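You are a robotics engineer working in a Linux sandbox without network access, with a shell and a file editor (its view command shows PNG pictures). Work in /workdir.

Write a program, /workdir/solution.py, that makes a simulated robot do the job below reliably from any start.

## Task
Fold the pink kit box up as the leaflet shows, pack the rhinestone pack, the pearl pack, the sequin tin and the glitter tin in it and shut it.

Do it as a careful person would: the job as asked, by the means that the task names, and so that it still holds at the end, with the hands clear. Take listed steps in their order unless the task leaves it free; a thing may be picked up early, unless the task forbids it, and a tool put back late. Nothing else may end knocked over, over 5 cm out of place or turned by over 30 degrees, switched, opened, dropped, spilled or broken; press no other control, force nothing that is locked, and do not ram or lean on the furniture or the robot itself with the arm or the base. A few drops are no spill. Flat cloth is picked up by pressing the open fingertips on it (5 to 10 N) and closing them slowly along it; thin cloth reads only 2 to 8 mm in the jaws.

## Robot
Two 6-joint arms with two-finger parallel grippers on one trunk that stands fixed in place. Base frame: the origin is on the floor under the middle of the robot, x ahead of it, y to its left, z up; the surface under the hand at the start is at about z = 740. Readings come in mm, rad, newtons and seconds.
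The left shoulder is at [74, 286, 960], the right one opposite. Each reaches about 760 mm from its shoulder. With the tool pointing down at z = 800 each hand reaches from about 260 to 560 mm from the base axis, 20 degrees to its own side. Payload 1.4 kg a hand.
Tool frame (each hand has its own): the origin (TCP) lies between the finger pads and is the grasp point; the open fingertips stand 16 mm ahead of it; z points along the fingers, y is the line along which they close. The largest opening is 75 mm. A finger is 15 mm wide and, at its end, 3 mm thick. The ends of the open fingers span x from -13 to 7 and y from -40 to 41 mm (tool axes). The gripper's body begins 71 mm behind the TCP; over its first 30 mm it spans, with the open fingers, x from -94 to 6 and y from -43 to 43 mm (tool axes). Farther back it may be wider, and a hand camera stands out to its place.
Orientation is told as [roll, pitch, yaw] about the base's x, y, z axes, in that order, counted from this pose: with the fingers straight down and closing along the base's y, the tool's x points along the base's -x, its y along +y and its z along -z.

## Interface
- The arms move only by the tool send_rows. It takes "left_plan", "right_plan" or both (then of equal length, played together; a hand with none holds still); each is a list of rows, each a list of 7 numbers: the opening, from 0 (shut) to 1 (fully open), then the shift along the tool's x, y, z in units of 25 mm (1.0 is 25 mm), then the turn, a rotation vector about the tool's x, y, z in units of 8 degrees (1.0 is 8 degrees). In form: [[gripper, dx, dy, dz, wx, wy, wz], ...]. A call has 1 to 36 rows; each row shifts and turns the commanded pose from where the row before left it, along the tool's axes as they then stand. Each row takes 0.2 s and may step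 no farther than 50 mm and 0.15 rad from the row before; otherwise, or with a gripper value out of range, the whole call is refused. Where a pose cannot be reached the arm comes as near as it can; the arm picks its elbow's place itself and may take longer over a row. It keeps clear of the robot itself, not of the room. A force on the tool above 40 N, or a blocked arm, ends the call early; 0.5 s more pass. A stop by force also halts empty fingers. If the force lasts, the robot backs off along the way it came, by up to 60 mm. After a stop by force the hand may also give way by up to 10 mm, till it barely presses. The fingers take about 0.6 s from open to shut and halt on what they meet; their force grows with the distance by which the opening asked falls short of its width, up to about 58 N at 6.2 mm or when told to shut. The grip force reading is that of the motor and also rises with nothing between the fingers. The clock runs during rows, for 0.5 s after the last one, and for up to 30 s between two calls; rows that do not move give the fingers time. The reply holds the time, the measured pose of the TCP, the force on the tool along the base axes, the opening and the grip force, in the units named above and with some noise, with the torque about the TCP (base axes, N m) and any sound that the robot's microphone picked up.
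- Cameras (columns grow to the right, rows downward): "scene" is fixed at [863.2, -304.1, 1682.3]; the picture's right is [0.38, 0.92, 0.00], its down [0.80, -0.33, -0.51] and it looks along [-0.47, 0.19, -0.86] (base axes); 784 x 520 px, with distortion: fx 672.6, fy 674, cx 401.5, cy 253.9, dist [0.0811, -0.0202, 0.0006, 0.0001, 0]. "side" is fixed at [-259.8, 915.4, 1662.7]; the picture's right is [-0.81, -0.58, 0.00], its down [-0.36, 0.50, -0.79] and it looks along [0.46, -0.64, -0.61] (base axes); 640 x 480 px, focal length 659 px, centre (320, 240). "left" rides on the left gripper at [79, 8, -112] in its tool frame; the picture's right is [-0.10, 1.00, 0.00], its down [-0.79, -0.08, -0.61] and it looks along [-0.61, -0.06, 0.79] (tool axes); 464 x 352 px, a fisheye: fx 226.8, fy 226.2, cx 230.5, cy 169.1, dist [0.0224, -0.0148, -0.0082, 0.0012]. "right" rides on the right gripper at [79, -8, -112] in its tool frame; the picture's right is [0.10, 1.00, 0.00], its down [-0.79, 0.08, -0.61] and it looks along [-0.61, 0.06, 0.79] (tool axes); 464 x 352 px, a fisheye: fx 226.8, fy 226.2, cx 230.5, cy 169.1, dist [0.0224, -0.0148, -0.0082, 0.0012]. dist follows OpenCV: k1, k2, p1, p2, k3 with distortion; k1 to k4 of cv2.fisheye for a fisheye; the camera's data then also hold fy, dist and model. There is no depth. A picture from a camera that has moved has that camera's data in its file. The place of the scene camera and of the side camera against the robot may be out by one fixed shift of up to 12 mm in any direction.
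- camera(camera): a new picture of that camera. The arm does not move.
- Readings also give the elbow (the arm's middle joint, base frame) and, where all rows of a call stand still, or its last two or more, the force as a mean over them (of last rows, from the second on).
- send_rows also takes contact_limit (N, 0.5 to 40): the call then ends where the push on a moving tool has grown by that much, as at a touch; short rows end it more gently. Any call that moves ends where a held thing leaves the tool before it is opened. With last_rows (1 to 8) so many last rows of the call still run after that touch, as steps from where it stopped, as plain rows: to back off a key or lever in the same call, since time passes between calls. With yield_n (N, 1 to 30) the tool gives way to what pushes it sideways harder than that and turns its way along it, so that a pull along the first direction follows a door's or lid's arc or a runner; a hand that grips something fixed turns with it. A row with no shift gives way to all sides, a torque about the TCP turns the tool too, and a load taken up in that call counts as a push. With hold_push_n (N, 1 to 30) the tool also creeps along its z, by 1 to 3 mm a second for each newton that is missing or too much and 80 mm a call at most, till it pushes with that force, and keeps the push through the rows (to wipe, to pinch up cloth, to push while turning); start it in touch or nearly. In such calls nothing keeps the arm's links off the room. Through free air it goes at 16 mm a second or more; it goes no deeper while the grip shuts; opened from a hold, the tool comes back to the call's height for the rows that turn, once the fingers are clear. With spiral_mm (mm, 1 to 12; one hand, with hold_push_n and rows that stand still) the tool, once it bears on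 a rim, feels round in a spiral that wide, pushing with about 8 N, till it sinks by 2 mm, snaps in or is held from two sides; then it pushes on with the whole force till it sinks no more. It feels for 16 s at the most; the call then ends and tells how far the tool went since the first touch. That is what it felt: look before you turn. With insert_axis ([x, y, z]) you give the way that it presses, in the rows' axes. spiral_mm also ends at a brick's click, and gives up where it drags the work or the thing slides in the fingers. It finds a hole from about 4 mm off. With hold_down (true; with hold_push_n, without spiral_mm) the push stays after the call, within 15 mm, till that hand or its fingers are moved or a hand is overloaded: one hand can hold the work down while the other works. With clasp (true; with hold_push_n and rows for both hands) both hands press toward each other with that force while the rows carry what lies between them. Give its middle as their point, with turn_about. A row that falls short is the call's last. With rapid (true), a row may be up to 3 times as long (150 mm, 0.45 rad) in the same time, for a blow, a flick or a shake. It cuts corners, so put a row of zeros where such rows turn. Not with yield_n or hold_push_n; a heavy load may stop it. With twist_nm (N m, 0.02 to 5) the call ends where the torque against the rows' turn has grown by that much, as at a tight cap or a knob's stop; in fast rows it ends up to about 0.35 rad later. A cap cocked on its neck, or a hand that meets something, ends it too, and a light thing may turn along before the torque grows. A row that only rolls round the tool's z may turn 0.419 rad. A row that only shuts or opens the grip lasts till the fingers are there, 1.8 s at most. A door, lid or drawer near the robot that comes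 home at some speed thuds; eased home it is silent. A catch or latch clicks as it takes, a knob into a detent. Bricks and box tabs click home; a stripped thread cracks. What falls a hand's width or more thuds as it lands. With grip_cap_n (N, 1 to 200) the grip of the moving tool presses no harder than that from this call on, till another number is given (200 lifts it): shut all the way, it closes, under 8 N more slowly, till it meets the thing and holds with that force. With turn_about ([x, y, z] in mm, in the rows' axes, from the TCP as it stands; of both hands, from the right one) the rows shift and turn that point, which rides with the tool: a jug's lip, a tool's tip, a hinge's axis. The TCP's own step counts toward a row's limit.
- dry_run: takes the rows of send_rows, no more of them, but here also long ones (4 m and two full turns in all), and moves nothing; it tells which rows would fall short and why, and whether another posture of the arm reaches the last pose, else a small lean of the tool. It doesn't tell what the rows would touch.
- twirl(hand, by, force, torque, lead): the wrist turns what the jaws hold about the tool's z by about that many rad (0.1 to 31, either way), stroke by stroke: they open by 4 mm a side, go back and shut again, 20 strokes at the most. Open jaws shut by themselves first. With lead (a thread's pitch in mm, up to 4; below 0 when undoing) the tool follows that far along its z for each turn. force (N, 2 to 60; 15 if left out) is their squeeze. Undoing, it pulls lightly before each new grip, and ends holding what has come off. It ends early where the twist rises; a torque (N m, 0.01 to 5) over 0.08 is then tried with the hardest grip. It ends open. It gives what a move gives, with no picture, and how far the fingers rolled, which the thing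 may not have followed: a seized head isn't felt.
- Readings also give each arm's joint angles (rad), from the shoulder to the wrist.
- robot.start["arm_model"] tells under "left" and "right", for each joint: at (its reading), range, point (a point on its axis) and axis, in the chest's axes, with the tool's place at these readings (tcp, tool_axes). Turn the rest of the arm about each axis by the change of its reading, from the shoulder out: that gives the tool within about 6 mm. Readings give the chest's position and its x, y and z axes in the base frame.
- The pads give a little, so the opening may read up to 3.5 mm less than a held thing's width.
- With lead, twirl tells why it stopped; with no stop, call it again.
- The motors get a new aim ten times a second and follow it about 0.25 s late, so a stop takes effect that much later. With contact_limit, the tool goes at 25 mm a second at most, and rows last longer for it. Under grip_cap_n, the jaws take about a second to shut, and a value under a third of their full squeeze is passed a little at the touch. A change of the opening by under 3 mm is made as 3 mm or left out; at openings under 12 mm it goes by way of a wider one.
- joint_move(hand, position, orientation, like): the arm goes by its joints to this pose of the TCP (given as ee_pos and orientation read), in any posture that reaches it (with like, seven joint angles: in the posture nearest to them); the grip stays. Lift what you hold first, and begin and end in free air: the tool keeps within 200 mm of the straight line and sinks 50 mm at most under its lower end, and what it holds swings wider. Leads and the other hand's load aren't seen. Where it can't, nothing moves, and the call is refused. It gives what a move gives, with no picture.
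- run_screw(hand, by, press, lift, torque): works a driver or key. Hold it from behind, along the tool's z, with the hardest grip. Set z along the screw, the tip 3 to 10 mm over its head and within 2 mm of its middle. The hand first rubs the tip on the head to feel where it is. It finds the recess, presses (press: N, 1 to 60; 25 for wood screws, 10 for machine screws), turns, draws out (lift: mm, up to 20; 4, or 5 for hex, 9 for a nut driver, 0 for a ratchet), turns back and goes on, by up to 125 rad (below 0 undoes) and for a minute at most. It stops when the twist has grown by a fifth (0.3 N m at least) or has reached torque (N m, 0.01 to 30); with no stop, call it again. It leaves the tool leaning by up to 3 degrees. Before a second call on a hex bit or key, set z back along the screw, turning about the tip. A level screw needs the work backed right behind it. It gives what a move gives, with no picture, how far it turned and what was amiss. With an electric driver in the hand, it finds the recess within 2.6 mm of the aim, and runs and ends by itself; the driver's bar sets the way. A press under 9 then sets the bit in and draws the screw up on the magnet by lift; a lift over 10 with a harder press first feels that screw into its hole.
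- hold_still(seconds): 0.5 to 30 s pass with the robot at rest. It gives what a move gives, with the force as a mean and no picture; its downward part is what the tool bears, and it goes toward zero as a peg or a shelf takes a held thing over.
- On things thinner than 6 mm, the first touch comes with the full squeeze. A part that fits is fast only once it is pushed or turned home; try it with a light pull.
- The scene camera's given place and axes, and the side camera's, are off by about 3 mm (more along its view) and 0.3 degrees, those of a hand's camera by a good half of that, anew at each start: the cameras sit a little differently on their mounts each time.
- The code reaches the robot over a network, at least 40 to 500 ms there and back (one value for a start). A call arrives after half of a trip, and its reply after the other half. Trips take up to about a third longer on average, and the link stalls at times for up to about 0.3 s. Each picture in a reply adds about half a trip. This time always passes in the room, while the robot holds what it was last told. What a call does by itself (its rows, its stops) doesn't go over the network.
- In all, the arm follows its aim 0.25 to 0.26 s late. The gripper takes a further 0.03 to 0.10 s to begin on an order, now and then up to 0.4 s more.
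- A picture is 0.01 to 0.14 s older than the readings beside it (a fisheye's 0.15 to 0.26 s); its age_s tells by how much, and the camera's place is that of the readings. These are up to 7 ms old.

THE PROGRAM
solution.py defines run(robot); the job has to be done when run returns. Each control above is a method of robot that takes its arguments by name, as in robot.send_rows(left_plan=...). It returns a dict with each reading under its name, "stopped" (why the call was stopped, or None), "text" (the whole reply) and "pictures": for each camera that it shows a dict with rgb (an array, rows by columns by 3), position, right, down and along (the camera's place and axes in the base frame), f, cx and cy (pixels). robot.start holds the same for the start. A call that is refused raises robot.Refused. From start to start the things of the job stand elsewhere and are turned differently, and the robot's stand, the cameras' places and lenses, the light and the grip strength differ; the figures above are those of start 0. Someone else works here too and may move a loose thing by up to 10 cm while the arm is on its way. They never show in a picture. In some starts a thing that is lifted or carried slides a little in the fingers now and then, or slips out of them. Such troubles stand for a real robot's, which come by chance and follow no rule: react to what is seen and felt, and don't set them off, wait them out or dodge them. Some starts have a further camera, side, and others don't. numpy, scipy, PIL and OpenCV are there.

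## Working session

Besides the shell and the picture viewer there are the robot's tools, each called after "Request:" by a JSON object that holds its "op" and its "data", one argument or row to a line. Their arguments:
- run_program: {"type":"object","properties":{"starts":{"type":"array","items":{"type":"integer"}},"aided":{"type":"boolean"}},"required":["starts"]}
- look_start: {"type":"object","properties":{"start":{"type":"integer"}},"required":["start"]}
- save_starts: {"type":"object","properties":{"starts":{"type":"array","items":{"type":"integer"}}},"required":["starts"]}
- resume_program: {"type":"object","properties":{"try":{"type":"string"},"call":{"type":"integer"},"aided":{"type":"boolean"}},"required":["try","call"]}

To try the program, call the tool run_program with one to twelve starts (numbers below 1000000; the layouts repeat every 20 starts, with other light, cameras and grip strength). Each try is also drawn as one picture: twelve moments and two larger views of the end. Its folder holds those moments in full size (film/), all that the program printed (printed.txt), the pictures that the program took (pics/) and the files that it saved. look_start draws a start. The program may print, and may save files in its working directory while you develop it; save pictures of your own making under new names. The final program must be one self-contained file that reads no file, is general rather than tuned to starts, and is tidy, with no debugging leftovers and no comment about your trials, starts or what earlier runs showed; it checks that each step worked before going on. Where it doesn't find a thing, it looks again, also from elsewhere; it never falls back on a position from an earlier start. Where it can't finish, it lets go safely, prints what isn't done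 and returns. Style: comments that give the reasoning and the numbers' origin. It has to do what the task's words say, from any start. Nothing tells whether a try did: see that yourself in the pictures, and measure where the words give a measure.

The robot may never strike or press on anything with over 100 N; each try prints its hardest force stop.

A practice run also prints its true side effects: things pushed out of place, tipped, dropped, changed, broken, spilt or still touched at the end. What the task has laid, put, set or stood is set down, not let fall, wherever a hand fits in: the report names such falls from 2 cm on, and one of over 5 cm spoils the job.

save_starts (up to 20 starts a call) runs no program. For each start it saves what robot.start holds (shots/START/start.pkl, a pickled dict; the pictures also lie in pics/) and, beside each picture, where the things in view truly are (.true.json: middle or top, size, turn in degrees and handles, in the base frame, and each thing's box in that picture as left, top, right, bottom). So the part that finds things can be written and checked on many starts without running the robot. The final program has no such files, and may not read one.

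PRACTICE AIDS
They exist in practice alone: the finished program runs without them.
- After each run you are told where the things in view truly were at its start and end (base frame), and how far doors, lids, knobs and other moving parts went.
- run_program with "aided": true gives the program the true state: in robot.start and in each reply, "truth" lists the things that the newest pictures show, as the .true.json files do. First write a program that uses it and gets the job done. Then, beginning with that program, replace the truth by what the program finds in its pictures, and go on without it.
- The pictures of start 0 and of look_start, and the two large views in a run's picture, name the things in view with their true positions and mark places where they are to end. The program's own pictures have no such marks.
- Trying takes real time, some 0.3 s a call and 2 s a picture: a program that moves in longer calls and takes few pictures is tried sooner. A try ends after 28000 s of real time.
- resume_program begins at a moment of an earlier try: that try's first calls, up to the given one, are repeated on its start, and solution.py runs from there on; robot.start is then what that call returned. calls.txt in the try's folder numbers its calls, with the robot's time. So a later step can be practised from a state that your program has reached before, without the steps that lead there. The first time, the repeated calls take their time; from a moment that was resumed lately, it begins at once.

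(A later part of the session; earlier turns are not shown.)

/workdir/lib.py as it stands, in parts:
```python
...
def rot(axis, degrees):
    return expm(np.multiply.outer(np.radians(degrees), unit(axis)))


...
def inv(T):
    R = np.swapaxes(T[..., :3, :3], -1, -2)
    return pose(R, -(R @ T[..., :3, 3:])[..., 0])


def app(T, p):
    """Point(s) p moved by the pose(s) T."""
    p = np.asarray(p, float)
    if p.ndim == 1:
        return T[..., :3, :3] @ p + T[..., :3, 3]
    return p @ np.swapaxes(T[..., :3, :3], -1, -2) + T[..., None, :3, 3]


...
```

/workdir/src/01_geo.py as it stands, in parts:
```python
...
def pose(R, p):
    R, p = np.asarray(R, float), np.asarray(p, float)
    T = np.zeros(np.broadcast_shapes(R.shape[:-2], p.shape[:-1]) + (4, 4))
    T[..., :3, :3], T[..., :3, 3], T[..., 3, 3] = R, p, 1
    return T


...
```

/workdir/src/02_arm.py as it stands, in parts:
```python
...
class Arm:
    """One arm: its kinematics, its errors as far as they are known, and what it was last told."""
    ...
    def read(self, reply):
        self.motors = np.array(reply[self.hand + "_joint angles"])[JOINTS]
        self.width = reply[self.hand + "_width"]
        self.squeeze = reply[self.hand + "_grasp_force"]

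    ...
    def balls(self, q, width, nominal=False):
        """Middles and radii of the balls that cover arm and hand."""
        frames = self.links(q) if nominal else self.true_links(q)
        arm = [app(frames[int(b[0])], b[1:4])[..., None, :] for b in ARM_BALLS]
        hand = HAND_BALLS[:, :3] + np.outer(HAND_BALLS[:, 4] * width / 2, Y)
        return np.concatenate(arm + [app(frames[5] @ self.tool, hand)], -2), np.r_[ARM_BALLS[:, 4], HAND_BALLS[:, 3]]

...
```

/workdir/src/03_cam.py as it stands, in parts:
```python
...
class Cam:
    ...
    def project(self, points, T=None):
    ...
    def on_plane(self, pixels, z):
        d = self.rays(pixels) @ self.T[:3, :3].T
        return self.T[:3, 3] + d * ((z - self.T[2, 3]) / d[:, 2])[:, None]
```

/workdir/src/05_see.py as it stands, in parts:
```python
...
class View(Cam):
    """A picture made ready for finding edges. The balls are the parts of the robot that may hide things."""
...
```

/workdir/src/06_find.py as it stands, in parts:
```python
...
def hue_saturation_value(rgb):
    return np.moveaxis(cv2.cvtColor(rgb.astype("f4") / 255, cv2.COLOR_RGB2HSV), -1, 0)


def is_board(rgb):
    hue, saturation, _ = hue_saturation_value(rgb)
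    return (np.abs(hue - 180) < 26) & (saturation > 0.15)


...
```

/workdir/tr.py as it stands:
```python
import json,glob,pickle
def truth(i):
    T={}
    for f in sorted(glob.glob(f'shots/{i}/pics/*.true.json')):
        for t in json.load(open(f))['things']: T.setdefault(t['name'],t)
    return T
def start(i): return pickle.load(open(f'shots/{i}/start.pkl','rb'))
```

```bash
cd /workdir; for r in 026 028 029 033 034 037 044; do echo "== $r"; cut -c1-210 runs/${r}_start10/printed.txt | head -48; done
```

```text
== 026
start (385 65 -1) 
left side
  choose l 0 -1 0 17 0 7 8 | 6 5 0 aim 25 is 2 d 12 w 62 N 22 -> 1.7 drift 1
  choose l 0 -1 0 17 0 4 6 | 5 3 0 aim 27 is 3 d 12 w 62 N 22 -> 2.8 drift 1
  choose l 0 -1 0 17 0 9 9 | 8 6 0 aim 28 is 3 d 12 w 62 N 22 -> 2.8 drift 1
  choose l 0 -1 0 17 0 4 11 | 10 8 5 aim 28 is 23 d 12 w 62 N 22 -> 8.1 drift 1
  choose l 0 -1 12 36 6 3 5 | 4 12 7 4 5 1 aim 54 is 52 d 8 w 56 N 22 -> 27.2 drift 0
  choose l 0 -1 12 36 0 | 6 5 0 0 0 aim 80 is 75 d 19 w 52 N 22 -> 42.0 drift 0
  choose l 0 -1 12 36 0 | 0 0 0 0 0 aim 110 is 107 d 30 w 37 N 22 -> 62.2 drift 0
  choose l 0 -1 12 32 aim 138 is 127 d 45 w 30 N 22 -> 75.2 drift -1
right side
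  choose l 28 1 0 17 9 13 | 12 9 5 aim 26 is 25 d 14 w 65 N 22 -> 9.6 drift -1
  choose l 28 1 0 48 6 11 | 8 4 6 1 3 0 0 aim 69 is 21 d 11 w 53 N 16 -> 20.6 drift -6
  choose l 28 1 0 48 3 | 0 0 0 0 0 0 0 aim 79 is 10 d 7 w 47 N 17 -> 9.7 drift 1
  choose l 28 1 0 48 STOP stopped in row 2 (left hand): the held thing left the tool; the commanded p []
8 13 | 11 5 2 5 2 4 0 aim 65 is 23 d 8 w 53 N 17 -> 22.8 drift -7
  choose l 28 1 0 48    resync None [-2.2 -2.4  4.7]
STOP stopped in row 2 (left hand): the held thing left the tool; the commanded p []
6 | 1 3 0 0 0 3 0 aim 90 is 35 d 19 w 49 N -0 -> 34.9 drift -8
  choose l 0 1 0 48    resync None [-2.3 -3.6  8.8]
8 | 0 0 0 0 0 1 0 aim 110 is 103 d 23 w 37 N 18 -> 59.3 drift -4
  choose l 0 1 0 32 aim 138 is 138 d 43 w 29 N 21 -> 81.6 drift 0
MARK a 230
inner wall
  choose l -15 -1 0 48 10 | 8 5 1 4 1 0 0 aim 63 is 9 d 7 w 56 N 17 -> 8.8 drift -1
  choose l -15 -1 0 48 STOP stopped in row 2 (left hand): the held thing left the tool; the commanded p []
11 | 9 5 1 4 1 0 0 aim 69 is 15 d 8 w 55 N 17 -> 15.1 drift -6
  choose l -15 -1 0 48    resync None [-1.2  4.   4.9]
4 | 9 5 6 0 3 5 0 aim 75 is 21 d 9 w 56 N 18 -> 21.2 drift -8
  choose l -15 -1 0 48 11 | 6 4 2 0 1 5 2 aim 82 is 75 d 9 w 53 N 18 -> 37.0 drift -3
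  choose l -15 -1 0 48 0 | 0 0 0 0 0 0 0 aim 110 is 112 d 18 w 39 N 19 -> 62.8 drift 0
  choose l -15 -1 0 32 aim 170 is 150 d 41 w 24 N 21 -> 88.0 drift 0
  choose l -15 -1 0 32 aim 178 is 168 d 58 w 29 N 22 -> 99.9 drift 0
end (357 83 -1) iw=7.0 wt=92.9
MARK b 319
== 028
start (357 64 -1) rbe=45.5 lbe=80.4 rs=81.9 ls=75.5
   choose left pushes [-30   0   0] hold [   0 -175    0    0    0] clear 50 score 0.3
right back ear peak 138 side 92 -> 81.5 side 82 drift [0. 0.]
MARK a 276
   choose right pushes [-1  0] hold ['l' '45' '-1' '30'] clear 46 score 3.0
gripped 2.6
entry (354 68 -2) tilt 9 ls=83.2 lbe=80.3 bw=2.3 lfe=74.3 rbe=81.4 rfe=71.6
     tip [138.9  26.6] goal [135.  28.] w 0.0 g 39.4 z 784.0
under (354 68 -2) tilt 9 ls=83.2 lbe=80.3 bw=2.3 rfe=71.6 lfe=74.3 rbe=81.4
     tip [100.5  27.1] goal [95. 28.] w 0.0 g 39.1 z 784.0
down (358 76 2) iw=11.3 ls=87.7 lbe=80.3 wt=13.0 fw=17.7 lfe=74.9 rfe=71.5 rbe=81.3
     tip [69.9 36.2] goal [60. 42.] w 0.0 g 39.3 z 750.0
MARK b 287
(30, 55) (358 76 2) iw=13.3 wt=50.1 ls=87.8 lbe=80.3 fw=17.9 lfe=75.4 rfe=71.5 rbe=81.3
     tip [53.4 41.8] goal [37.4 48.3] w 19.6 g 0.0 z 750.0
(5, 62) (358 76 2) iw=10.8 wt=91.8 ls=87.9 lbe=80.3 fw=17.9 lfe=75.8 rfe=71.5 rbe=81.3
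     tip [37.3 42.4] goal [23.8 48.8] w 45.5 g 0.0 z 750.0
(-12, 64) (358 76 2) iw=5.1 ls=89.1 lbe=80.3 wt=86.3 fw=6.1 lfe=74.6 rfe=71.5 rbe=81.3
     tip [17.4 48.8] goal [ 7.3 51.5] w 46.0 g 0.9 z 750.0
(-30, 59) (358 76 2) iw=7.3 ls=89.3 lbe=80.3 wt=108.7 fw=10.9 lfe=74.6 rfe=71.5 rbe=81.3
     tip [ 3.2 45. ] goal [-12.7  49. ] w 40.5 g 1.5 z 750.0
(-32, 40) (358 76 2) iw=7.5 ls=89.5 fw=8.4 lbe=80.3 wt=115.9 lfe=74.5 rfe=74.0 rs=81.9
     tip [ 1.9 35. ] goal [-15.1  35.5] w 34.8 g 1.1 z 750.0
(-24, 24) (358 76 2) iw=7.6 fw=3.6 ls=89.6 wt=123.0 lbe=80.3 lfe=75.9 rfe=78.3 rs=82.0
     tip [ 4.5 26.1] goal [-11.   23.1] w 26.4 g 1.4 z 750.0
(-12, 16) (358 76 2) iw=4.6 ls=89.6 lbe=80.3 wt=122.5 lfe=74.5 rfe=72.9 rbe=81.3
     tip [10.5 27.7] goal [-5.5 16. ] w 14.1 g 7.4 z 750.0
squeezed (358 76 2) iw=-1.8 ls=89.7 lbe=80.3 wt=102.6 lfe=74.5 rfe=71.7 rbe=81.3
     tip [28.8 36.4] goal [-3.5 16. ] w 3.7 g 18.7 z 750.0
free (358 76 2) ls=89.6 lbe=80.3 iw=1.2 lfe=74.5 rfe=71.7 wt=67.6 fw=5.2 rbe=81.3
     tip [ 7.  84.9] goal [-3.5 86. ] w 35.0 g 0.0 z 750.0
end (361 73 2) lbe=80.3 ls=75.6 iw=1.2 lfe=74.5 rfe=71.6 fw=5.2 wt=67.5 rbe=81.3
     tip [ 6.8 85.1] goal [-3.5 86. ] w 35.0 g 0.0 z 750.0
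MARK c 309
== 029
   choose left pushes [105 -90  20] hold [   0 -175    0    0    0] clear 105 score 10.2
   resync None [ 6.1 -0.6  4.7]
   resync None [-1.5  1.3  2.7]
left back ear peak 156 side 69 -> 93.0 side 69 drift [0. 0.]
   choose left pushes [-45 -30  10] hold [   0 -175    0    0    0] clear 44 score 5.3
right back ear peak 154 side 79 -> 91.3 side 76 drift [0. 0.]
   choose right pushes [-105   90   20] hold [  0 175   0   0   0] clear 137 score 16.6
left front ear peak 153 side 67 -> 91.0 side 67 drift [-1.  0.]
   choose right pushes [ 45 -30  40] hold [  0 175   0   0   0] clear 69 score 10.4
right front ear peak 157 side 70 -> 93.3 side 70 drift [1. 0.]
MARK a 310
   choose right pushes [-1  0] hold ['l' '30' '-1' '30'] clear 39 score 4.5
down (350 82 2) iw=10.4 ls=76.5 wt=11.5 lbe=92.8 fw=16.5 lfe=90.9 rfe=93.2 rbe=91.0
     err [ 8.5 -3.7] w 0.0 g 39.9
(22, 42) (351 82 2) wt=8.8 iw=2.2 ls=91.9 fw=59.3 lbe=92.8 lfe=90.9 rfe=93.2 rbe=91.0
     err [4.6 0.3] w 0.0 g 39.6
(2, 52) (351 82 2) wt=8.8 ls=91.8 fw=88.2 iw=2.2 lbe=92.8 lfe=90.9 rfe=93.2 rs=70.2
     err [1.7 1. ] w 39.6 g 0.1
MARK b 324
(-10, 63) (351 82 2) wt=9.0 ls=91.9 fw=90.6 iw=2.2 lbe=92.8 lfe=91.5 rfe=93.2 rs=70.2
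     err [10.8 -6.8] w 46.2 g 0.1
(-30, 59) (351 82 2) wt=9.8 ls=91.8 iw=2.2 fw=91.3 lbe=92.8 rfe=93.8 lfe=113.0 rs=70.2
     err [27.8 -4.6] w 38.7 g 0.0
(-32, 40) (351 82 2) wt=9.6 ls=91.8 iw=2.2 fw=91.3 lbe=92.8 rfe=93.6 lfe=113.5 rs=70.2
     err [30.5 10.3] w 35.2 g 0.1
(-24, 24) (351 82 2) wt=14.9 ls=91.9 fw=91.2 iw=6.4 lbe=92.8 rfe=95.0 lfe=110.2 rs=70.2
     err [26.  10.5] w 25.3 g 0.0
(-12, 16) (351 82 2) wt=18.8 fw=91.1 ls=91.9 iw=6.3 lbe=92.8 lfe=104.8 rfe=95.8 rs=70.2
     err [19.2  8.5] w 13.0 g 0.1
squeezed (351 82 2) fw=90.9 wt=21.5 ls=92.0 iw=11.1 lbe=92.8 lfe=102.0 rfe=96.8 rs=70.3
     err [10.6  4.1] w 0.0 g 36.5
free (351 82 2) iw=3.8 ls=92.0 wt=11.2 lbe=92.8 fw=90.5 rfe=93.3 lfe=96.3 rs=70.3
     err [13.8 -2.1] w 35.0 g 0.1
end (354 97 1) iw=4.2 wt=11.6 ls=75.6 lbe=92.4 fw=82.9 rfe=93.0 lfe=90.6 rbe=90.7
     err [12.2 -1.7] w 35.2 g 0.1
MARK c 342
== 033
start (354 84 2) iw=17.2 ls=75.6 wt=38.7 lbe=92.7 fw=51.5 lfe=90.8 rfe=93.1 rbe=91.0
   choose right pushes [-1  0] hold ['l' '30' '-1' '30'] clear 33 score 5.8
(-25, 72) (354 87 2) wt=48.6 ls=89.9 iw=19.8 fw=85.8 lbe=92.7 lfe=90.8 rfe=93.1 rs=81.8
     err [-5.9  0.1] w 64.9 g 0.0 push 2.0
(-34, 56) (354 87 2) wt=58.6 ls=89.9 iw=28.6 fw=90.5 lbe=92.7 lfe=90.8 rfe=97.5 rs=83.6
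     err [-6.1  0.7] w 64.9 g 0.1 push 4.0
(-32, 42) (354 87 2) wt=74.5 iw=34.9 ls=89.9 fw=90.5 lfe=90.8 lbe=92.7 rfe=96.1 rs=87.9
     err [-7.1  0.3] w 55.0 g 0.1 push 6.0
(-29, 30) (354 87 2) wt=96.3 iw=39.3 fw=88.2 ls=89.9 lfe=89.8 rfe=89.8 lbe=92.7 rs=89.9
     err [-4.  -3.8] w 35.9 g 0.7 push 7.0
(-26, 12) (354 87 2) iw=60.4 fw=88.8 ls=90.0 wt=96.2 rfe=89.9 lfe=89.9 lbe=92.7 rs=89.9
     err [ -3.7 -11.1] w 29.9 g 0.9 push 7.0
STOP stopped in row 2 (right hand): the held thing left the tool; the commanded  []
(-16, 6) (354 87 2) iw=91.5 fw=88.9 ls=90.0 wt=76.3 lfe=89.6 rfe=89.5 lbe=92.7 rs=88.3
     err [0. 0.] w 20.5 g 0.9 push -0.0
squeezed (354 87 2) fw=90.0 iw=111.0 ls=90.0 wt=69.1 lfe=89.6 rfe=89.6 lbe=92.7 rs=88.3
     err [ 0.5 -5.1] w 8.6 g 29.2 push 3.0
MARK a 371
free (356 84 2) tilt 1 ls=89.5 iw=61.1 lbe=92.6 wt=50.7 fw=52.0 rfe=87.2 lfe=89.6 rs=82.3
     err [ 0.5 -3.2] w 35.0 g 0.0 push -0.0
end (356 85 1) iw=60.1 lbe=92.6 wt=49.5 ls=78.3 fw=51.4 rfe=87.2 lfe=89.6 rs=82.0
     err [ 0.  -2.8] w 35.0 g 0.2 push -0.0
MARK b 376
== 034
up (356 83 2) tilt 3 iw=104.5 fw=89.5 wt=70.2 ls=91.6 rfe=89.7 lfe=89.6 lbe=92.6 rs=88.2 bw=1.5
     tip [-0.  23.7] w 13.2 g 2.4 F [-1.1  0.1 -4.4]
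squeezed (357 83 2) tilt 3 iw=110.6 fw=90.0 wt=69.4 ls=91.6 rfe=89.8 lfe=89.6 lbe=92.6 rs=88.3 bw=1.6
     tip [ 0.6 26.5] w 9.0 g 8.6 F [-0.1 -1.5 -4.6]
pushed (354 87 2) iw=101.1 fw=89.7 wt=79.3 ls=90.0 rfe=89.6 lfe=89.6 lbe=92.6 rs=88.7
     tip [-3.1 13.6] w 9.2 g 9.5 F [-3.5 -1.4 12.5]
up (354 87 2) wt=79.1 iw=100.0 fw=89.6 ls=90.0 rfe=89.6 lfe=89.6 lbe=92.6 rs=88.7
     tip [-2.2 32.9] w 14.3 g 0.1 F [ 1.5  1.6 -0.9]
squeezed (354 87 2) wt=78.8 iw=101.5 fw=89.8 ls=90.0 rfe=89.7 lfe=89.6 lbe=92.6 rs=88.7
     tip [-2.5 33.4] w 9.0 g 25.9 F [ 0.2  0.5 -0.2]
pushed (354 87 2) wt=80.2 iw=100.2 fw=89.7 ls=89.7 rfe=89.6 lfe=89.6 lbe=92.6 rs=88.7
     tip [-2.9 25.8] w 9.0 g 25.5 F [-0.4  2.3 24.9]
up (355 86 2) wt=79.9 iw=99.2 fw=89.6 ls=89.8 rfe=89.6 lfe=89.6 lbe=92.6 rs=88.7
     tip [-2.  33.7] w 13.2 g 0.1 F [-0.1  0.9 -0.7]
squeezed (355 86 2) wt=80.1 iw=100.3 fw=89.8 ls=89.8 rfe=89.7 lfe=89.6 lbe=92.6 rs=88.7
     tip [-2.5 34.3] w 9.0 g 31.3 F [ 0.6  1.7 -0.3]
pushed (355 87 2) wt=80.1 iw=100.3 fw=89.7 ls=89.7 rfe=89.6 lfe=89.6 lbe=92.6 rs=88.7
     tip [-2.8 25.3] w 9.0 g 30.8 F [-0.9  0.3 29.2]
MARK a 395
STOP stopped in row 4 (right hand): the force on the tool passed its limit at 40 []
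free (355 87 2) fw=89.5 iw=97.2 ls=89.7 wt=82.0 lfe=89.6 rfe=89.6 lbe=92.6 rs=88.9
     tip [-1.9  2.5] w 19.8 g 0.0 F [1.  0.4 0.5]
end (355 87 2) wt=82.0 iw=97.2 fw=89.5 ls=89.7 lfe=89.6 rfe=89.6 lbe=92.6 rs=88.8
     tip [ 0.3 78.4] w 34.8 g 0.0 F [ 0.8  0.  -0.3]
MARK b 400
== 037
   resync None [1.9 0.6 3.7]
dragged (395 72 0) rs=89.8 rfe=89.6 wt=81.9 iw=97.2 fw=89.5 rbe=90.3 lfe=89.6 lf=93.7 ls=89.4
left lid wing
  choose l -10 1 0 17    resync None [-0.   3.5  2.7]
settle [0.4 3.5 2.7] [-0.4 -0.9 -1.7] [0.90 [-1.5 -0.5] +3.5] 0 7 20 c 9.1 | 18 13 11 0 is 3.9 aim 27 d 14 w 50 N 22 -> 3.9 drift 1
  choose l -10 -1 0 36 settle [ 0.9 -1.6  1.5] [ 0.4 -0.2 -0.4] [0.53 [-2.1  1.1] +0.5] 0 0 2 13 c 12.2 | 12 11 8 8 v 5 v 7 6 v 25 is 42.2 aim 55 d 14 w 38 N 22 -> 21.1 drift -2
  choose l -10 -1 0 36 settle [ 1.  -2.9  1. ] [-1.1  3.3 -1.3] [0.54 [-2.6  2.6] +3.2] 0 0 8 12 c 12.2 | 10 7 v 4 v 7 4 v 7 5 v 14 is 59.7 aim 76 d 20 w 38 N 22 -> 32.7 drift -4
  choose l -10 -1 0 36 settle [ 0.5 -2.5  2. ] [-0.2 -1.  -1.1] [0.58 [-0.9  2.2] +3.2] 0 0 6 12 c 12.2 | 7 v 4 v 7 3 v 3 v 6 v 13 13 is 76.5 aim 91 d 20 w 31 N 22 -> 43.6 drift -5
  choose l -10 -1 0 32 settle [-0.  -0.7  1.4] [-0.1 -2.   0.8] [0.63 [-1.6  2.1] -2.0] is 118.5 aim 138 d 34 w 23 N 22 -> 69.8 drift -0
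  choose l -10 -1 0 32 settle [ 0.6 -0.9  0.9] [-0.7 -1.7  0.6] [0.64 [-1.2  2.3] -2.2] is 130.2 aim 138 d 51 w 35 N 22 -> 77.0 drift -0
right lid wing
  choose l -5 1 12 17 settle [-0.  -0.3 -0.7] [ 0.  -1.4 -0.3] [0.72 [-5.1  1.8] +1.6] 9 8 13 c 9.1 | 11 10 8 6 is 25.7 aim 27 d 14 w 50 N 22 -> 10.1 drift -6
  choose l -5 1 24 24 settle [-1.6 -0.2  1.1] [-1.4 -1.7  1.6] [0.68 [-3.1  0.9] +0.8] 11 c 3.0 | 9 6 v 7 4 v 6 is 42.9 aim 43 d 14 w 50 N 22 -> 21.0 drift -1
  choose l -5 1 24 24 settle [ 1.9 -1.5  0.7] [ 0.5 -3.9  4.2] [0.73 [-4.3  1.5] +2.2] 11 c 3.0 | 6 v 5 v 4 v 4 v 5 is 58.3 aim 58 d 20 w 48 N 22 -> 31.9 drift -3
  choose l 10 1 12 30 settle [ 1.2 -2.5  4.2] [ 0.7 -2.4  1.7] STOP stopped in row 5 (left hand): the arm was blocked (hand on something outsid []
STOP stopped in row 1 (left hand): the held thing left the tool; the commanded p []
[0.43 [-0.7  1.3] -18.0] 7 9 8 8 7 9 c 18.3 | 2 v 2 v 4 v 1 v 2 is 74.1 aim 72 d 20 w 29 N -0 -> 41.9 drift -2
  choose l 10 1 12 32    resync None [-0.7  0.2  0.2]
settle [1.8 0.5 1.1] [1.5 0.2 1.8] [0.59 [-3.7  1.9] -3.5] is 120.6 aim 138 d 33 w 22 N 19 -> 70.6 drift -4
  choose l 10 1 12 32 settle [-0.2 -1.1  0.6] [-0.1 -1.   1.9] [0.64 [-4.1  1.1] -0.4] is 146.1 aim 138 d 51 w 35 N 22 -> 86.6 drift -0
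wings (392 65 2) lf=93.4 llw=76.2 rlw=86.6 lbe=91.7 rbe=89.9 ls=88.8 rs=89.4
MARK a 642
   resync None [ 1.1  1.5 -0. ]
choose flap grip 1 -30
STOP None [('left ', 'row 22 (row 22: the arm would meet the other arm; short by 4.0 mm and 0.017 rad)')]
NOTE short
MARK end 648
== 044
   resync None [ 0.9  2.4 -0. ]
   resync None [0. 0. 0.]
start (353 74 1) lf=100.6 llw=1.0 lbe=92.1 rbe=90.3 ls=89.6
dragged (396 91 0) ls=89.9 wt=82.0 iw=97.2 fw=89.5 lbe=92.1 lf=61.0 rs=88.8 rbe=90.3
left lid wing
  choose l -10 1 0 17 settle [ 1.2  3.3 -0.2] [-0.5 -1.5  1.4] [0.92 [-2.8 -1. ] +2.4] 0 7 20 c 9.1 | 19 17 13 11 is 24.8 aim 28 d 14 w 50 N 22 -> 9.4 drift 2
  choose l -10 -1 0 36 settle [-0.2 -1.6  2.4] [-0.6 -1.  -0.2] [0.59 [-1.5  0.9] +3.0] 0 0 2 13 c 12.2 | 13 11 9 v 3 v 8 7 6 v 10 is 49.9 aim 61 d 14 w 38 N 22 -> 26.2 drift -3
  choose l -10 -1 0 36 settle [-0.1 -3.2  1.2] [0.  1.4 1. ] [0.58 [0.6 0.5] -6.6] 0 0 12 c 9.1 | 9 v 7 2 v 8 4 v 1 v 6 v 15 is 64.8 aim 82 d 20 w 36 N 22 -> 36.1 drift -6
  choose l -10 -1 0 36 settle [-0.5 -1.7  2.1] [-0.5 -0.8  0.7] STOP stopped in row 4 (left hand): the held thing left the tool; the commanded p []
[0.60 [-0.8  0.6] -5.2] 0 5 10 c 9.1 | 5 v 3 v 4 v 2 v 4 v 3 v 2 is 80.3 aim 89 d 20 w 30 N -0 -> 45.9 drift -4
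  choose l -10 -1 0 32    resync None [ 0.9 -0.8  1.3]
settle [ 0.4 -1.8  2.3] [ 0.4 -0.5 -1. ] [0.63 [-2.   0.6] -3.4] is 135.0 aim 152 d 35 w 18 N 22 -> 79.8 drift 0
  choose l -10 -1 0 32 settle [1.7 0.1 2.1] [ 0.3 -3.4  1.6] [0.63 [-1.7  1. ] +0.3] is 140.9 aim 152 d 58 w 35 N 22 -> 83.8 drift -0
  choose l -10 -1 0 32 settle [ 1.6 -2.6  1.2] [ 0.9 -2.6  2. ] [0.64 [-2.   1.2] +0.5] is 143.9 aim 152 d 58 w 35 N 22 -> 85.8 drift 0
right lid wing
  choose l 25 -1 -12 17 settle [-0.9  1.4 -1.9] [0.4 0.8 1.8] [0.79 [-1.1 -1. ] -1.6] 12 c 3.0 | 10 8 6 is 20.1 aim 21 d 14 w 56 N 22 -> 6.5 drift 1
  choose l -5 1 24 24 settle [-0.7 -1.2  0.1] [-0.6 -1.4  0.7] [0.74 [-3.1  0.7] +3.5] 10 c 3.0 | 9 7 0 v 0 is 8.0 aim 30 d 14 w 53 N 22 -> 8.0 drift -3
  choose l -5 1 24 24 settle [ 1.8 -2.6  2. ] [ 0.6 -3.9  3.5] [0.77 [-3.5  0.8] +2.6] 13 c 3.0 | 12 9 6 4 v 7 3 is 43.6 aim 44 d 14 w 53 N 22 -> 21.8 drift -2
  choose l -5 1 24 24 settle [ 0.3 -3.   5.1] [ 0.4 -3.8  4.1] [0.75 [-2.4  0.2] -7.9] 11 c 3.0 | 6 v 5 v 5 v 3 v 2 is 60.2 aim 59 d 20 w 48 N 22 -> 33.0 drift -1
  choose l 10 -1 0 24 settle [-1.9  0.8  0.9] [-1.7  1.6  1.4] [0.92 [-2.6  0.7] -8.4] 8 7 5 5 4 4 c 18.3 | v 1 v 0 is 79.0 aim 48 d 20 w 35 N 22 -> 45.1 drift -1
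  choose l -5 1 12 32 settle [ 0.6 -0.2  0.1] [ 0.5 -1.6  2. ] [0.72 [-2.8  1. ] -0.5] is 151.2 aim 152 d 35 w 17 N 19 -> 90.0 drift -1
wings (402 85 0) llw=85.5 lf=60.3 rlw=90.0 lbe=91.7 rbe=90.0 ls=89.2 rs=88.8
MARK a 636
   resync None [0.4 1.1 0.8]
tilted (403 78 0) tilt 12 wt=81.0 iw=99.4 fw=89.6 ls=89.2 lf=60.3 rs=88.8 llw=85.5 lbe=91.7 rbe=90.0
choose sweep (np.int64(1), np.int64(-20)) 87.9622290288737
down (406 75 0) tilt 2 wt=81.5 lf=60.3 iw=97.7 fw=89.5 l=8.5 llw=85.5 rlw=90.0 ls=89.2 rs=88.8
held (406 74 0) wt=84.4 l=45.7 iw=94.8 fw=89.5 llw=85.8 bw=90.5 rlw=90.0 lf=59.8 lbe=91.7 rbe=90.1
straddle (406 74 0) wt=85.3 iw=93.9 fw=89.7 bw=90.5 l=51.1 lbe=91.7 rbe=90.1 lf=59.8 llw=86.9 rlw=90.0
let go (406 73 0) bw=90.5 l=50.4 wt=85.4 lbe=91.7 rbe=90.1 fw=89.5 iw=93.8 lf=59.8 llw=86.8 rlw=90.0
MARK b 653
choose tuck -1 0
ready (407 66 -1) bw=90.5 l=58.3 lf=59.8 wt=85.4 lbe=91.7 rbe=90.1 fw=89.5 iw=93.8 llw=87.1 rlw=90.0
     R [-0.1  2.4] L [1.8 3.8]
push (407 66 -1) lf=59.8 wt=85.4 bw=90.5 l=58.3 fw=89.5 iw=93.8 lbe=91.7 rbe=90.1 llw=87.1 rlw=90.0
     R [-11.7   4.7] L [1.8 3.8]
push (407 66 -1) lf=61.1 wt=85.3 bw=90.5 l=58.2 fw=89.5 iw=93.8 lbe=91.7 rbe=90.1 llw=87.1 rlw=90.0
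     R [-11.1   6.2] L [1.8 3.8]
push (407 66 -1) wt=85.3 lf=72.1 bw=90.5 l=57.9 iw=93.8 fw=89.5 lbe=91.7 rbe=90.1 llw=87.1 rlw=90.0
     R [-6.9  4.8] L [2.  3.6]
push (407 66 -1) wt=85.3 lf=84.2 iw=93.9 fw=89.5 bw=90.5 l=57.8 lbe=91.7 rbe=90.1 llw=87.1 rlw=90.0
     R [-5.   2.6] L [2.  3.6]
push (408 66 -1) wt=85.3 lf=93.4 iw=93.9 fw=89.5 bw=90.5 l=57.6 lbe=91.7 lfe=89.6 rbe=90.1 llw=87.1
     R [-3.2  1.4] L [1.9 4.3]
e18 (408 65 -1) wt=85.3 lf=98.9 iw=93.9 fw=89.5 bw=90.5 l=61.1 lbe=91.7 lfe=89.6 rbe=90.1 rlw=90.0
     R [-3.   1.2] L [4.  5.2]
e13 (408 65 0) wt=85.3 lf=97.4 iw=93.9 fw=89.5 bw=90.5 l=62.7 lfe=89.6 lbe=91.7 rbe=90.2 llw=87.2
     R [-0.4 -3.1] L [4.9 8.3]
```

```bash
cd /workdir; grep -l "fold_ear\|roll_front\|roll_over\|lid_in" e*.py; cat e13.py e14.py e15.py e20.py | cut -c1-260; cat runs/043_start0/printed.txt | head -30; head -c 1500 runs/045_start10/calls.txt | tail -c 600
```

```text
e13.py
e14.py
e15.py
e20.py
def run(robot):
    D=resume(robot)
    try:
        D.tell('start')
        for n in('left back ear','right back ear','left front ear','right front ear'): fold_ear(D,n)
        for b in(D.L,D.R):
            if getattr(b,'held',None) is not None: unhold(D,b);b.held=None
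        D.park(D.R);D.tell('ears');D.mark('a')
        fold(D,'inner wall',82,150,8);D.tell('inner');D.mark('b')
        fold(D,'front wall',48,92,8);D.park(D.L);D.tell('end');D.mark('c')
    except Failed as e: print('NOTE',e)
    finally: D.save()
def run(robot):
    D=resume(robot);D.L.lost=D.R.lost=True
    try:
        for n in('left back ear','right back ear','left front ear','right front ear'): fold_ear(D,n,162)
        for b in(D.L,D.R):
            if getattr(b,'held',None) is not None: unhold(D,b);b.held=None
        D.mark('a');roll_front(D);D.mark('c')
    except Failed as e: print('NOTE',e)
    finally: D.save()
def run(robot):
    D=resume(robot)
    try:
        D.go(D.R,shift([0,-50,20])@D.R.goal,15);D.tell('start');roll_over(D)
    except Failed as e: print('NOTE',e)
    finally: D.save()
def run(robot):
    D=resume(robot);D.calls=437
    for a in(D.L,D.R): a.read(robot.start);a.rebase();a.lost=True;a.grip=a.width
    try:
        fresh(D,D.L);fresh(D,D.R)
        D.box=D.box.folded({'lid flap':61});D.peek('left');D.tell('start');drag(D,D.R,pose(np.eye(3),[397,70,750.5]));D.peek('scene')
        fold(D,'left lid wing',85,152,9);fold(D,'right lid wing',85,152,9);D.tell('wings');D.mark('a')
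        lid_in(D,lid_up(D));D.mark('b');tuck(D)
    except Failed as e: print('NOTE',e)
    finally: D.mark('end');D.save()
T 7206.6 7214.2 7214.8 2
s
49 86.1 s send_rows
50 86.1 s camera
51 92.2 s send_rows
52 93.0 s send_rows
53 93.0 s camera
54 99.0 s send_rows
55 99.8 s send_rows
56 99.9 s camera
57 104.0 s send_rows
58 104.8 s send_rows
59 104.8 s camera
60 108.1 s send_rows
61 108.9 s send_rows
62 109.0 s camera
63 112.8 s send_rows
64 112.9 s camera
65 118.0 s send_rows
66 121.8 s send_rows
67 122.8 s send_rows
68 123.8 s send_rows
69 124.7 s send_rows
70 125.7 s send_rows
71 126.7 s send_rows
72 135.3 s hold_still
73 135.3 s camera
74 137.8 s send_rows
75 137.8 s camera
76 141.7 s send_rows
77 143.2 s send_rows
78 144.2 s send_rows
```

```bash
cd /workdir; cat > t3.py <<'EOF'
import glob,sys,time
exec(''.join(open(f).read() for f in sorted(glob.glob('src/0[0-6]*.py'))))
from tr import *
np.set_printoptions(precision=2,suppress=True,linewidth=200)
# all candidate patches, true or false, with their statistics
rows={}
for i in range(20):
    s=start(i);T=truth(i);arms=[Arm(s,h) for h in('left','right')];balls=[np.concatenate(x) for x in zip(*[a.balls(a.q,75) for a in arms])]
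    bd=T['teal project board'];board=pose(rot(Z,(bd['yaw']+180)%180-90),bd['centre'][:2]+[750.5])
    for c in('scene','side','right'):
        view=View(s['pictures'][c],balls)
        hue,sat,val=hue_saturation_value(view.smooth);teal=hue[is_board(view.smooth)]
        other=np.abs(hue-(np.median(teal) if len(teal)>3000 else 180))>19
        for t in kit():
            if t.name not in T: continue
            mask=(hue>t.hues[0])&(hue<t.hues[1])&other&(sat>t.least_saturation)&(val>.08)
            mask=cv2.morphologyEx(np.uint8(mask),cv2.MORPH_OPEN,np.ones((3,3)));mask=cv2.morphologyEx(mask,cv2.MORPH_CLOSE,np.ones((5,5)))
            for ct in cv2.findContours(mask,cv2.RETR_EXTERNAL,cv2.CHAIN_APPROX_NONE)[0]:
                area=cv2.contourArea(ct)
                if area<60: continue
                mid=view.on_plane(ct[:,0].mean(0),757)[0];ex=cv2.contourArea(cv2.convexHull(view.project(mid+t.corners).astype('f4')));p=app(inv(board),mid)
                if not(.3*ex<area<1.9*ex and(abs(p[:2])<BOARD+[110,190]).all()): continue
                m=np.zeros(mask.shape,'u1');cv2.drawContours(m,[ct],0,1,-1);m=m>0;ring=(cv2.dilate(m.astype('u1'),np.ones((11,11)))>0)&~(cv2.dilate(m.astype('u1'),np.ones((5,5)))>0)
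                ok=np.hypot(*(mid[:2]-T[t.name]['centre'][:2]))<(35 if c!='right' else 60)
                r=[area/ex,area/cv2.contourArea(cv2.convexHull(ct)),np.median(sat[m]),np.median(hue[m]),np.median(val[m]),np.linalg.norm(np.median(view.smooth[m],0)/np.median(view.smooth[m],0).sum()-np.median(view.smooth[ring],0)/np.median(view.smooth[ring],0).sum())]
                if ok: rows.setdefault(t.name,[]).append(r)
                else: print(i,c,t.name,p[:2].round(),np.array(r))
for k,v in rows.items(): print(k,len(v),np.percentile(v,[0,10,50,100],axis=0).T.round(2).tolist())
print({(T['pink kit box']['centre'][2],tuple(np.round(start(i)['chest position']))) for i in range(20) for T in [truth(i)]})
EOF
python3 t3.py
```

```text
0 scene glitter tin [-205. -335.] [ 0.34  0.77  0.52 35.64  0.24  0.04]
0 scene glitter tin [-223. -199.] [ 0.41  0.66  0.51 35.78  0.27  0.03]
0 scene glitter tin [-203.  267.] [ 0.56  0.69  0.51 35.41  0.29  0.01]
0 scene glitter tin [-222.  366.] [ 0.53  0.44  0.51 35.36  0.29  0.01]
0 scene glitter tin [-234.  454.] [ 0.32  0.27  0.51 35.72  0.29  0.01]
0 side glitter tin [-275.  391.] [ 1.7   0.97  0.6  33.76  0.19  0.13]
1 right glitter tin [-199. -372.] [ 0.41  0.61  0.53 35.17  0.19  0.13]
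4 side glitter tin [-204.  -17.] [ 0.42  0.9   0.58 30.91  0.14  0.14]
4 right glitter tin [-247. -357.] [ 0.48  0.9   0.62 26.75  0.28  0.14]
6 side glitter tin [-266.  253.] [ 1.58  0.78  0.56 38.02  0.12  0.04]
6 right glitter tin [-217. -324.] [ 0.92  0.93  0.6  33.18  0.16  0.15]
8 scene glitter tin [-213.  188.] [ 1.3   0.9   0.53 34.54  0.16  0.14]
13 right glitter tin [-224. -360.] [ 0.74  0.4   0.54 40.01  0.1   0.03]
14 scene glitter tin [-213.  420.] [ 0.65  0.89  0.65 33.65  0.1   0.13]
15 scene glitter tin [-217.  125.] [ 0.52  0.66  0.54 40.43  0.09  0.17]
17 scene glitter tin [-215.   15.] [ 0.82  0.81  0.53 33.27  0.15  0.15]
17 right glitter tin [-215. -343.] [ 0.55  0.84  0.57 34.57  0.11  0.17]
19 scene pearl pack [-248.  263.] [ 0.87  0.86  0.28 98.05  0.1   0.16]
19 right glitter tin [-193. -440.] [ 0.97  0.77  0.53 36.05  0.18  0.12]
rhinestone pack 54 [[0.32, 0.54, 0.87, 1.01], [0.86, 0.95, 0.96, 0.99], [0.43, 0.48, 0.52, 0.57], [265.54, 269.26, 275.58, 297.47], [0.32, 0.4, 0.56, 0.89], [0.16, 0.17, 0.2, 0.22]]
pearl pack 47 [[0.36, 0.78, 0.92, 1.11], [0.83, 0.94, 0.96, 0.99], [0.32, 0.38, 0.42, 0.49], [116.9, 129.96, 137.38, 152.3], [0.26, 0.37, 0.53, 0.76], [0.07, 0.08, 0.09, 0.15]]
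sequin tin 52 [[0.33, 0.64, 0.87, 1.07], [0.6, 0.83, 0.97, 0.99], [0.52, 0.56, 0.62, 0.69], [208.65, 213.23, 214.61, 217.49], [0.28, 0.44, 0.61, 0.91], [0.1, 0.12, 0.14, 0.27]]
glitter tin 51 [[0.36, 0.57, 0.73, 0.97], [0.59, 0.93, 0.97, 0.99], [0.53, 0.59, 0.68, 0.82], [34.61, 38.16, 42.55, 56.1], [0.17, 0.41, 0.7, 0.99], [0.13, 0.25, 0.3, 0.34]]
{(750.0, (np.float64(0.0), np.float64(0.0), np.float64(960.0)))}
```

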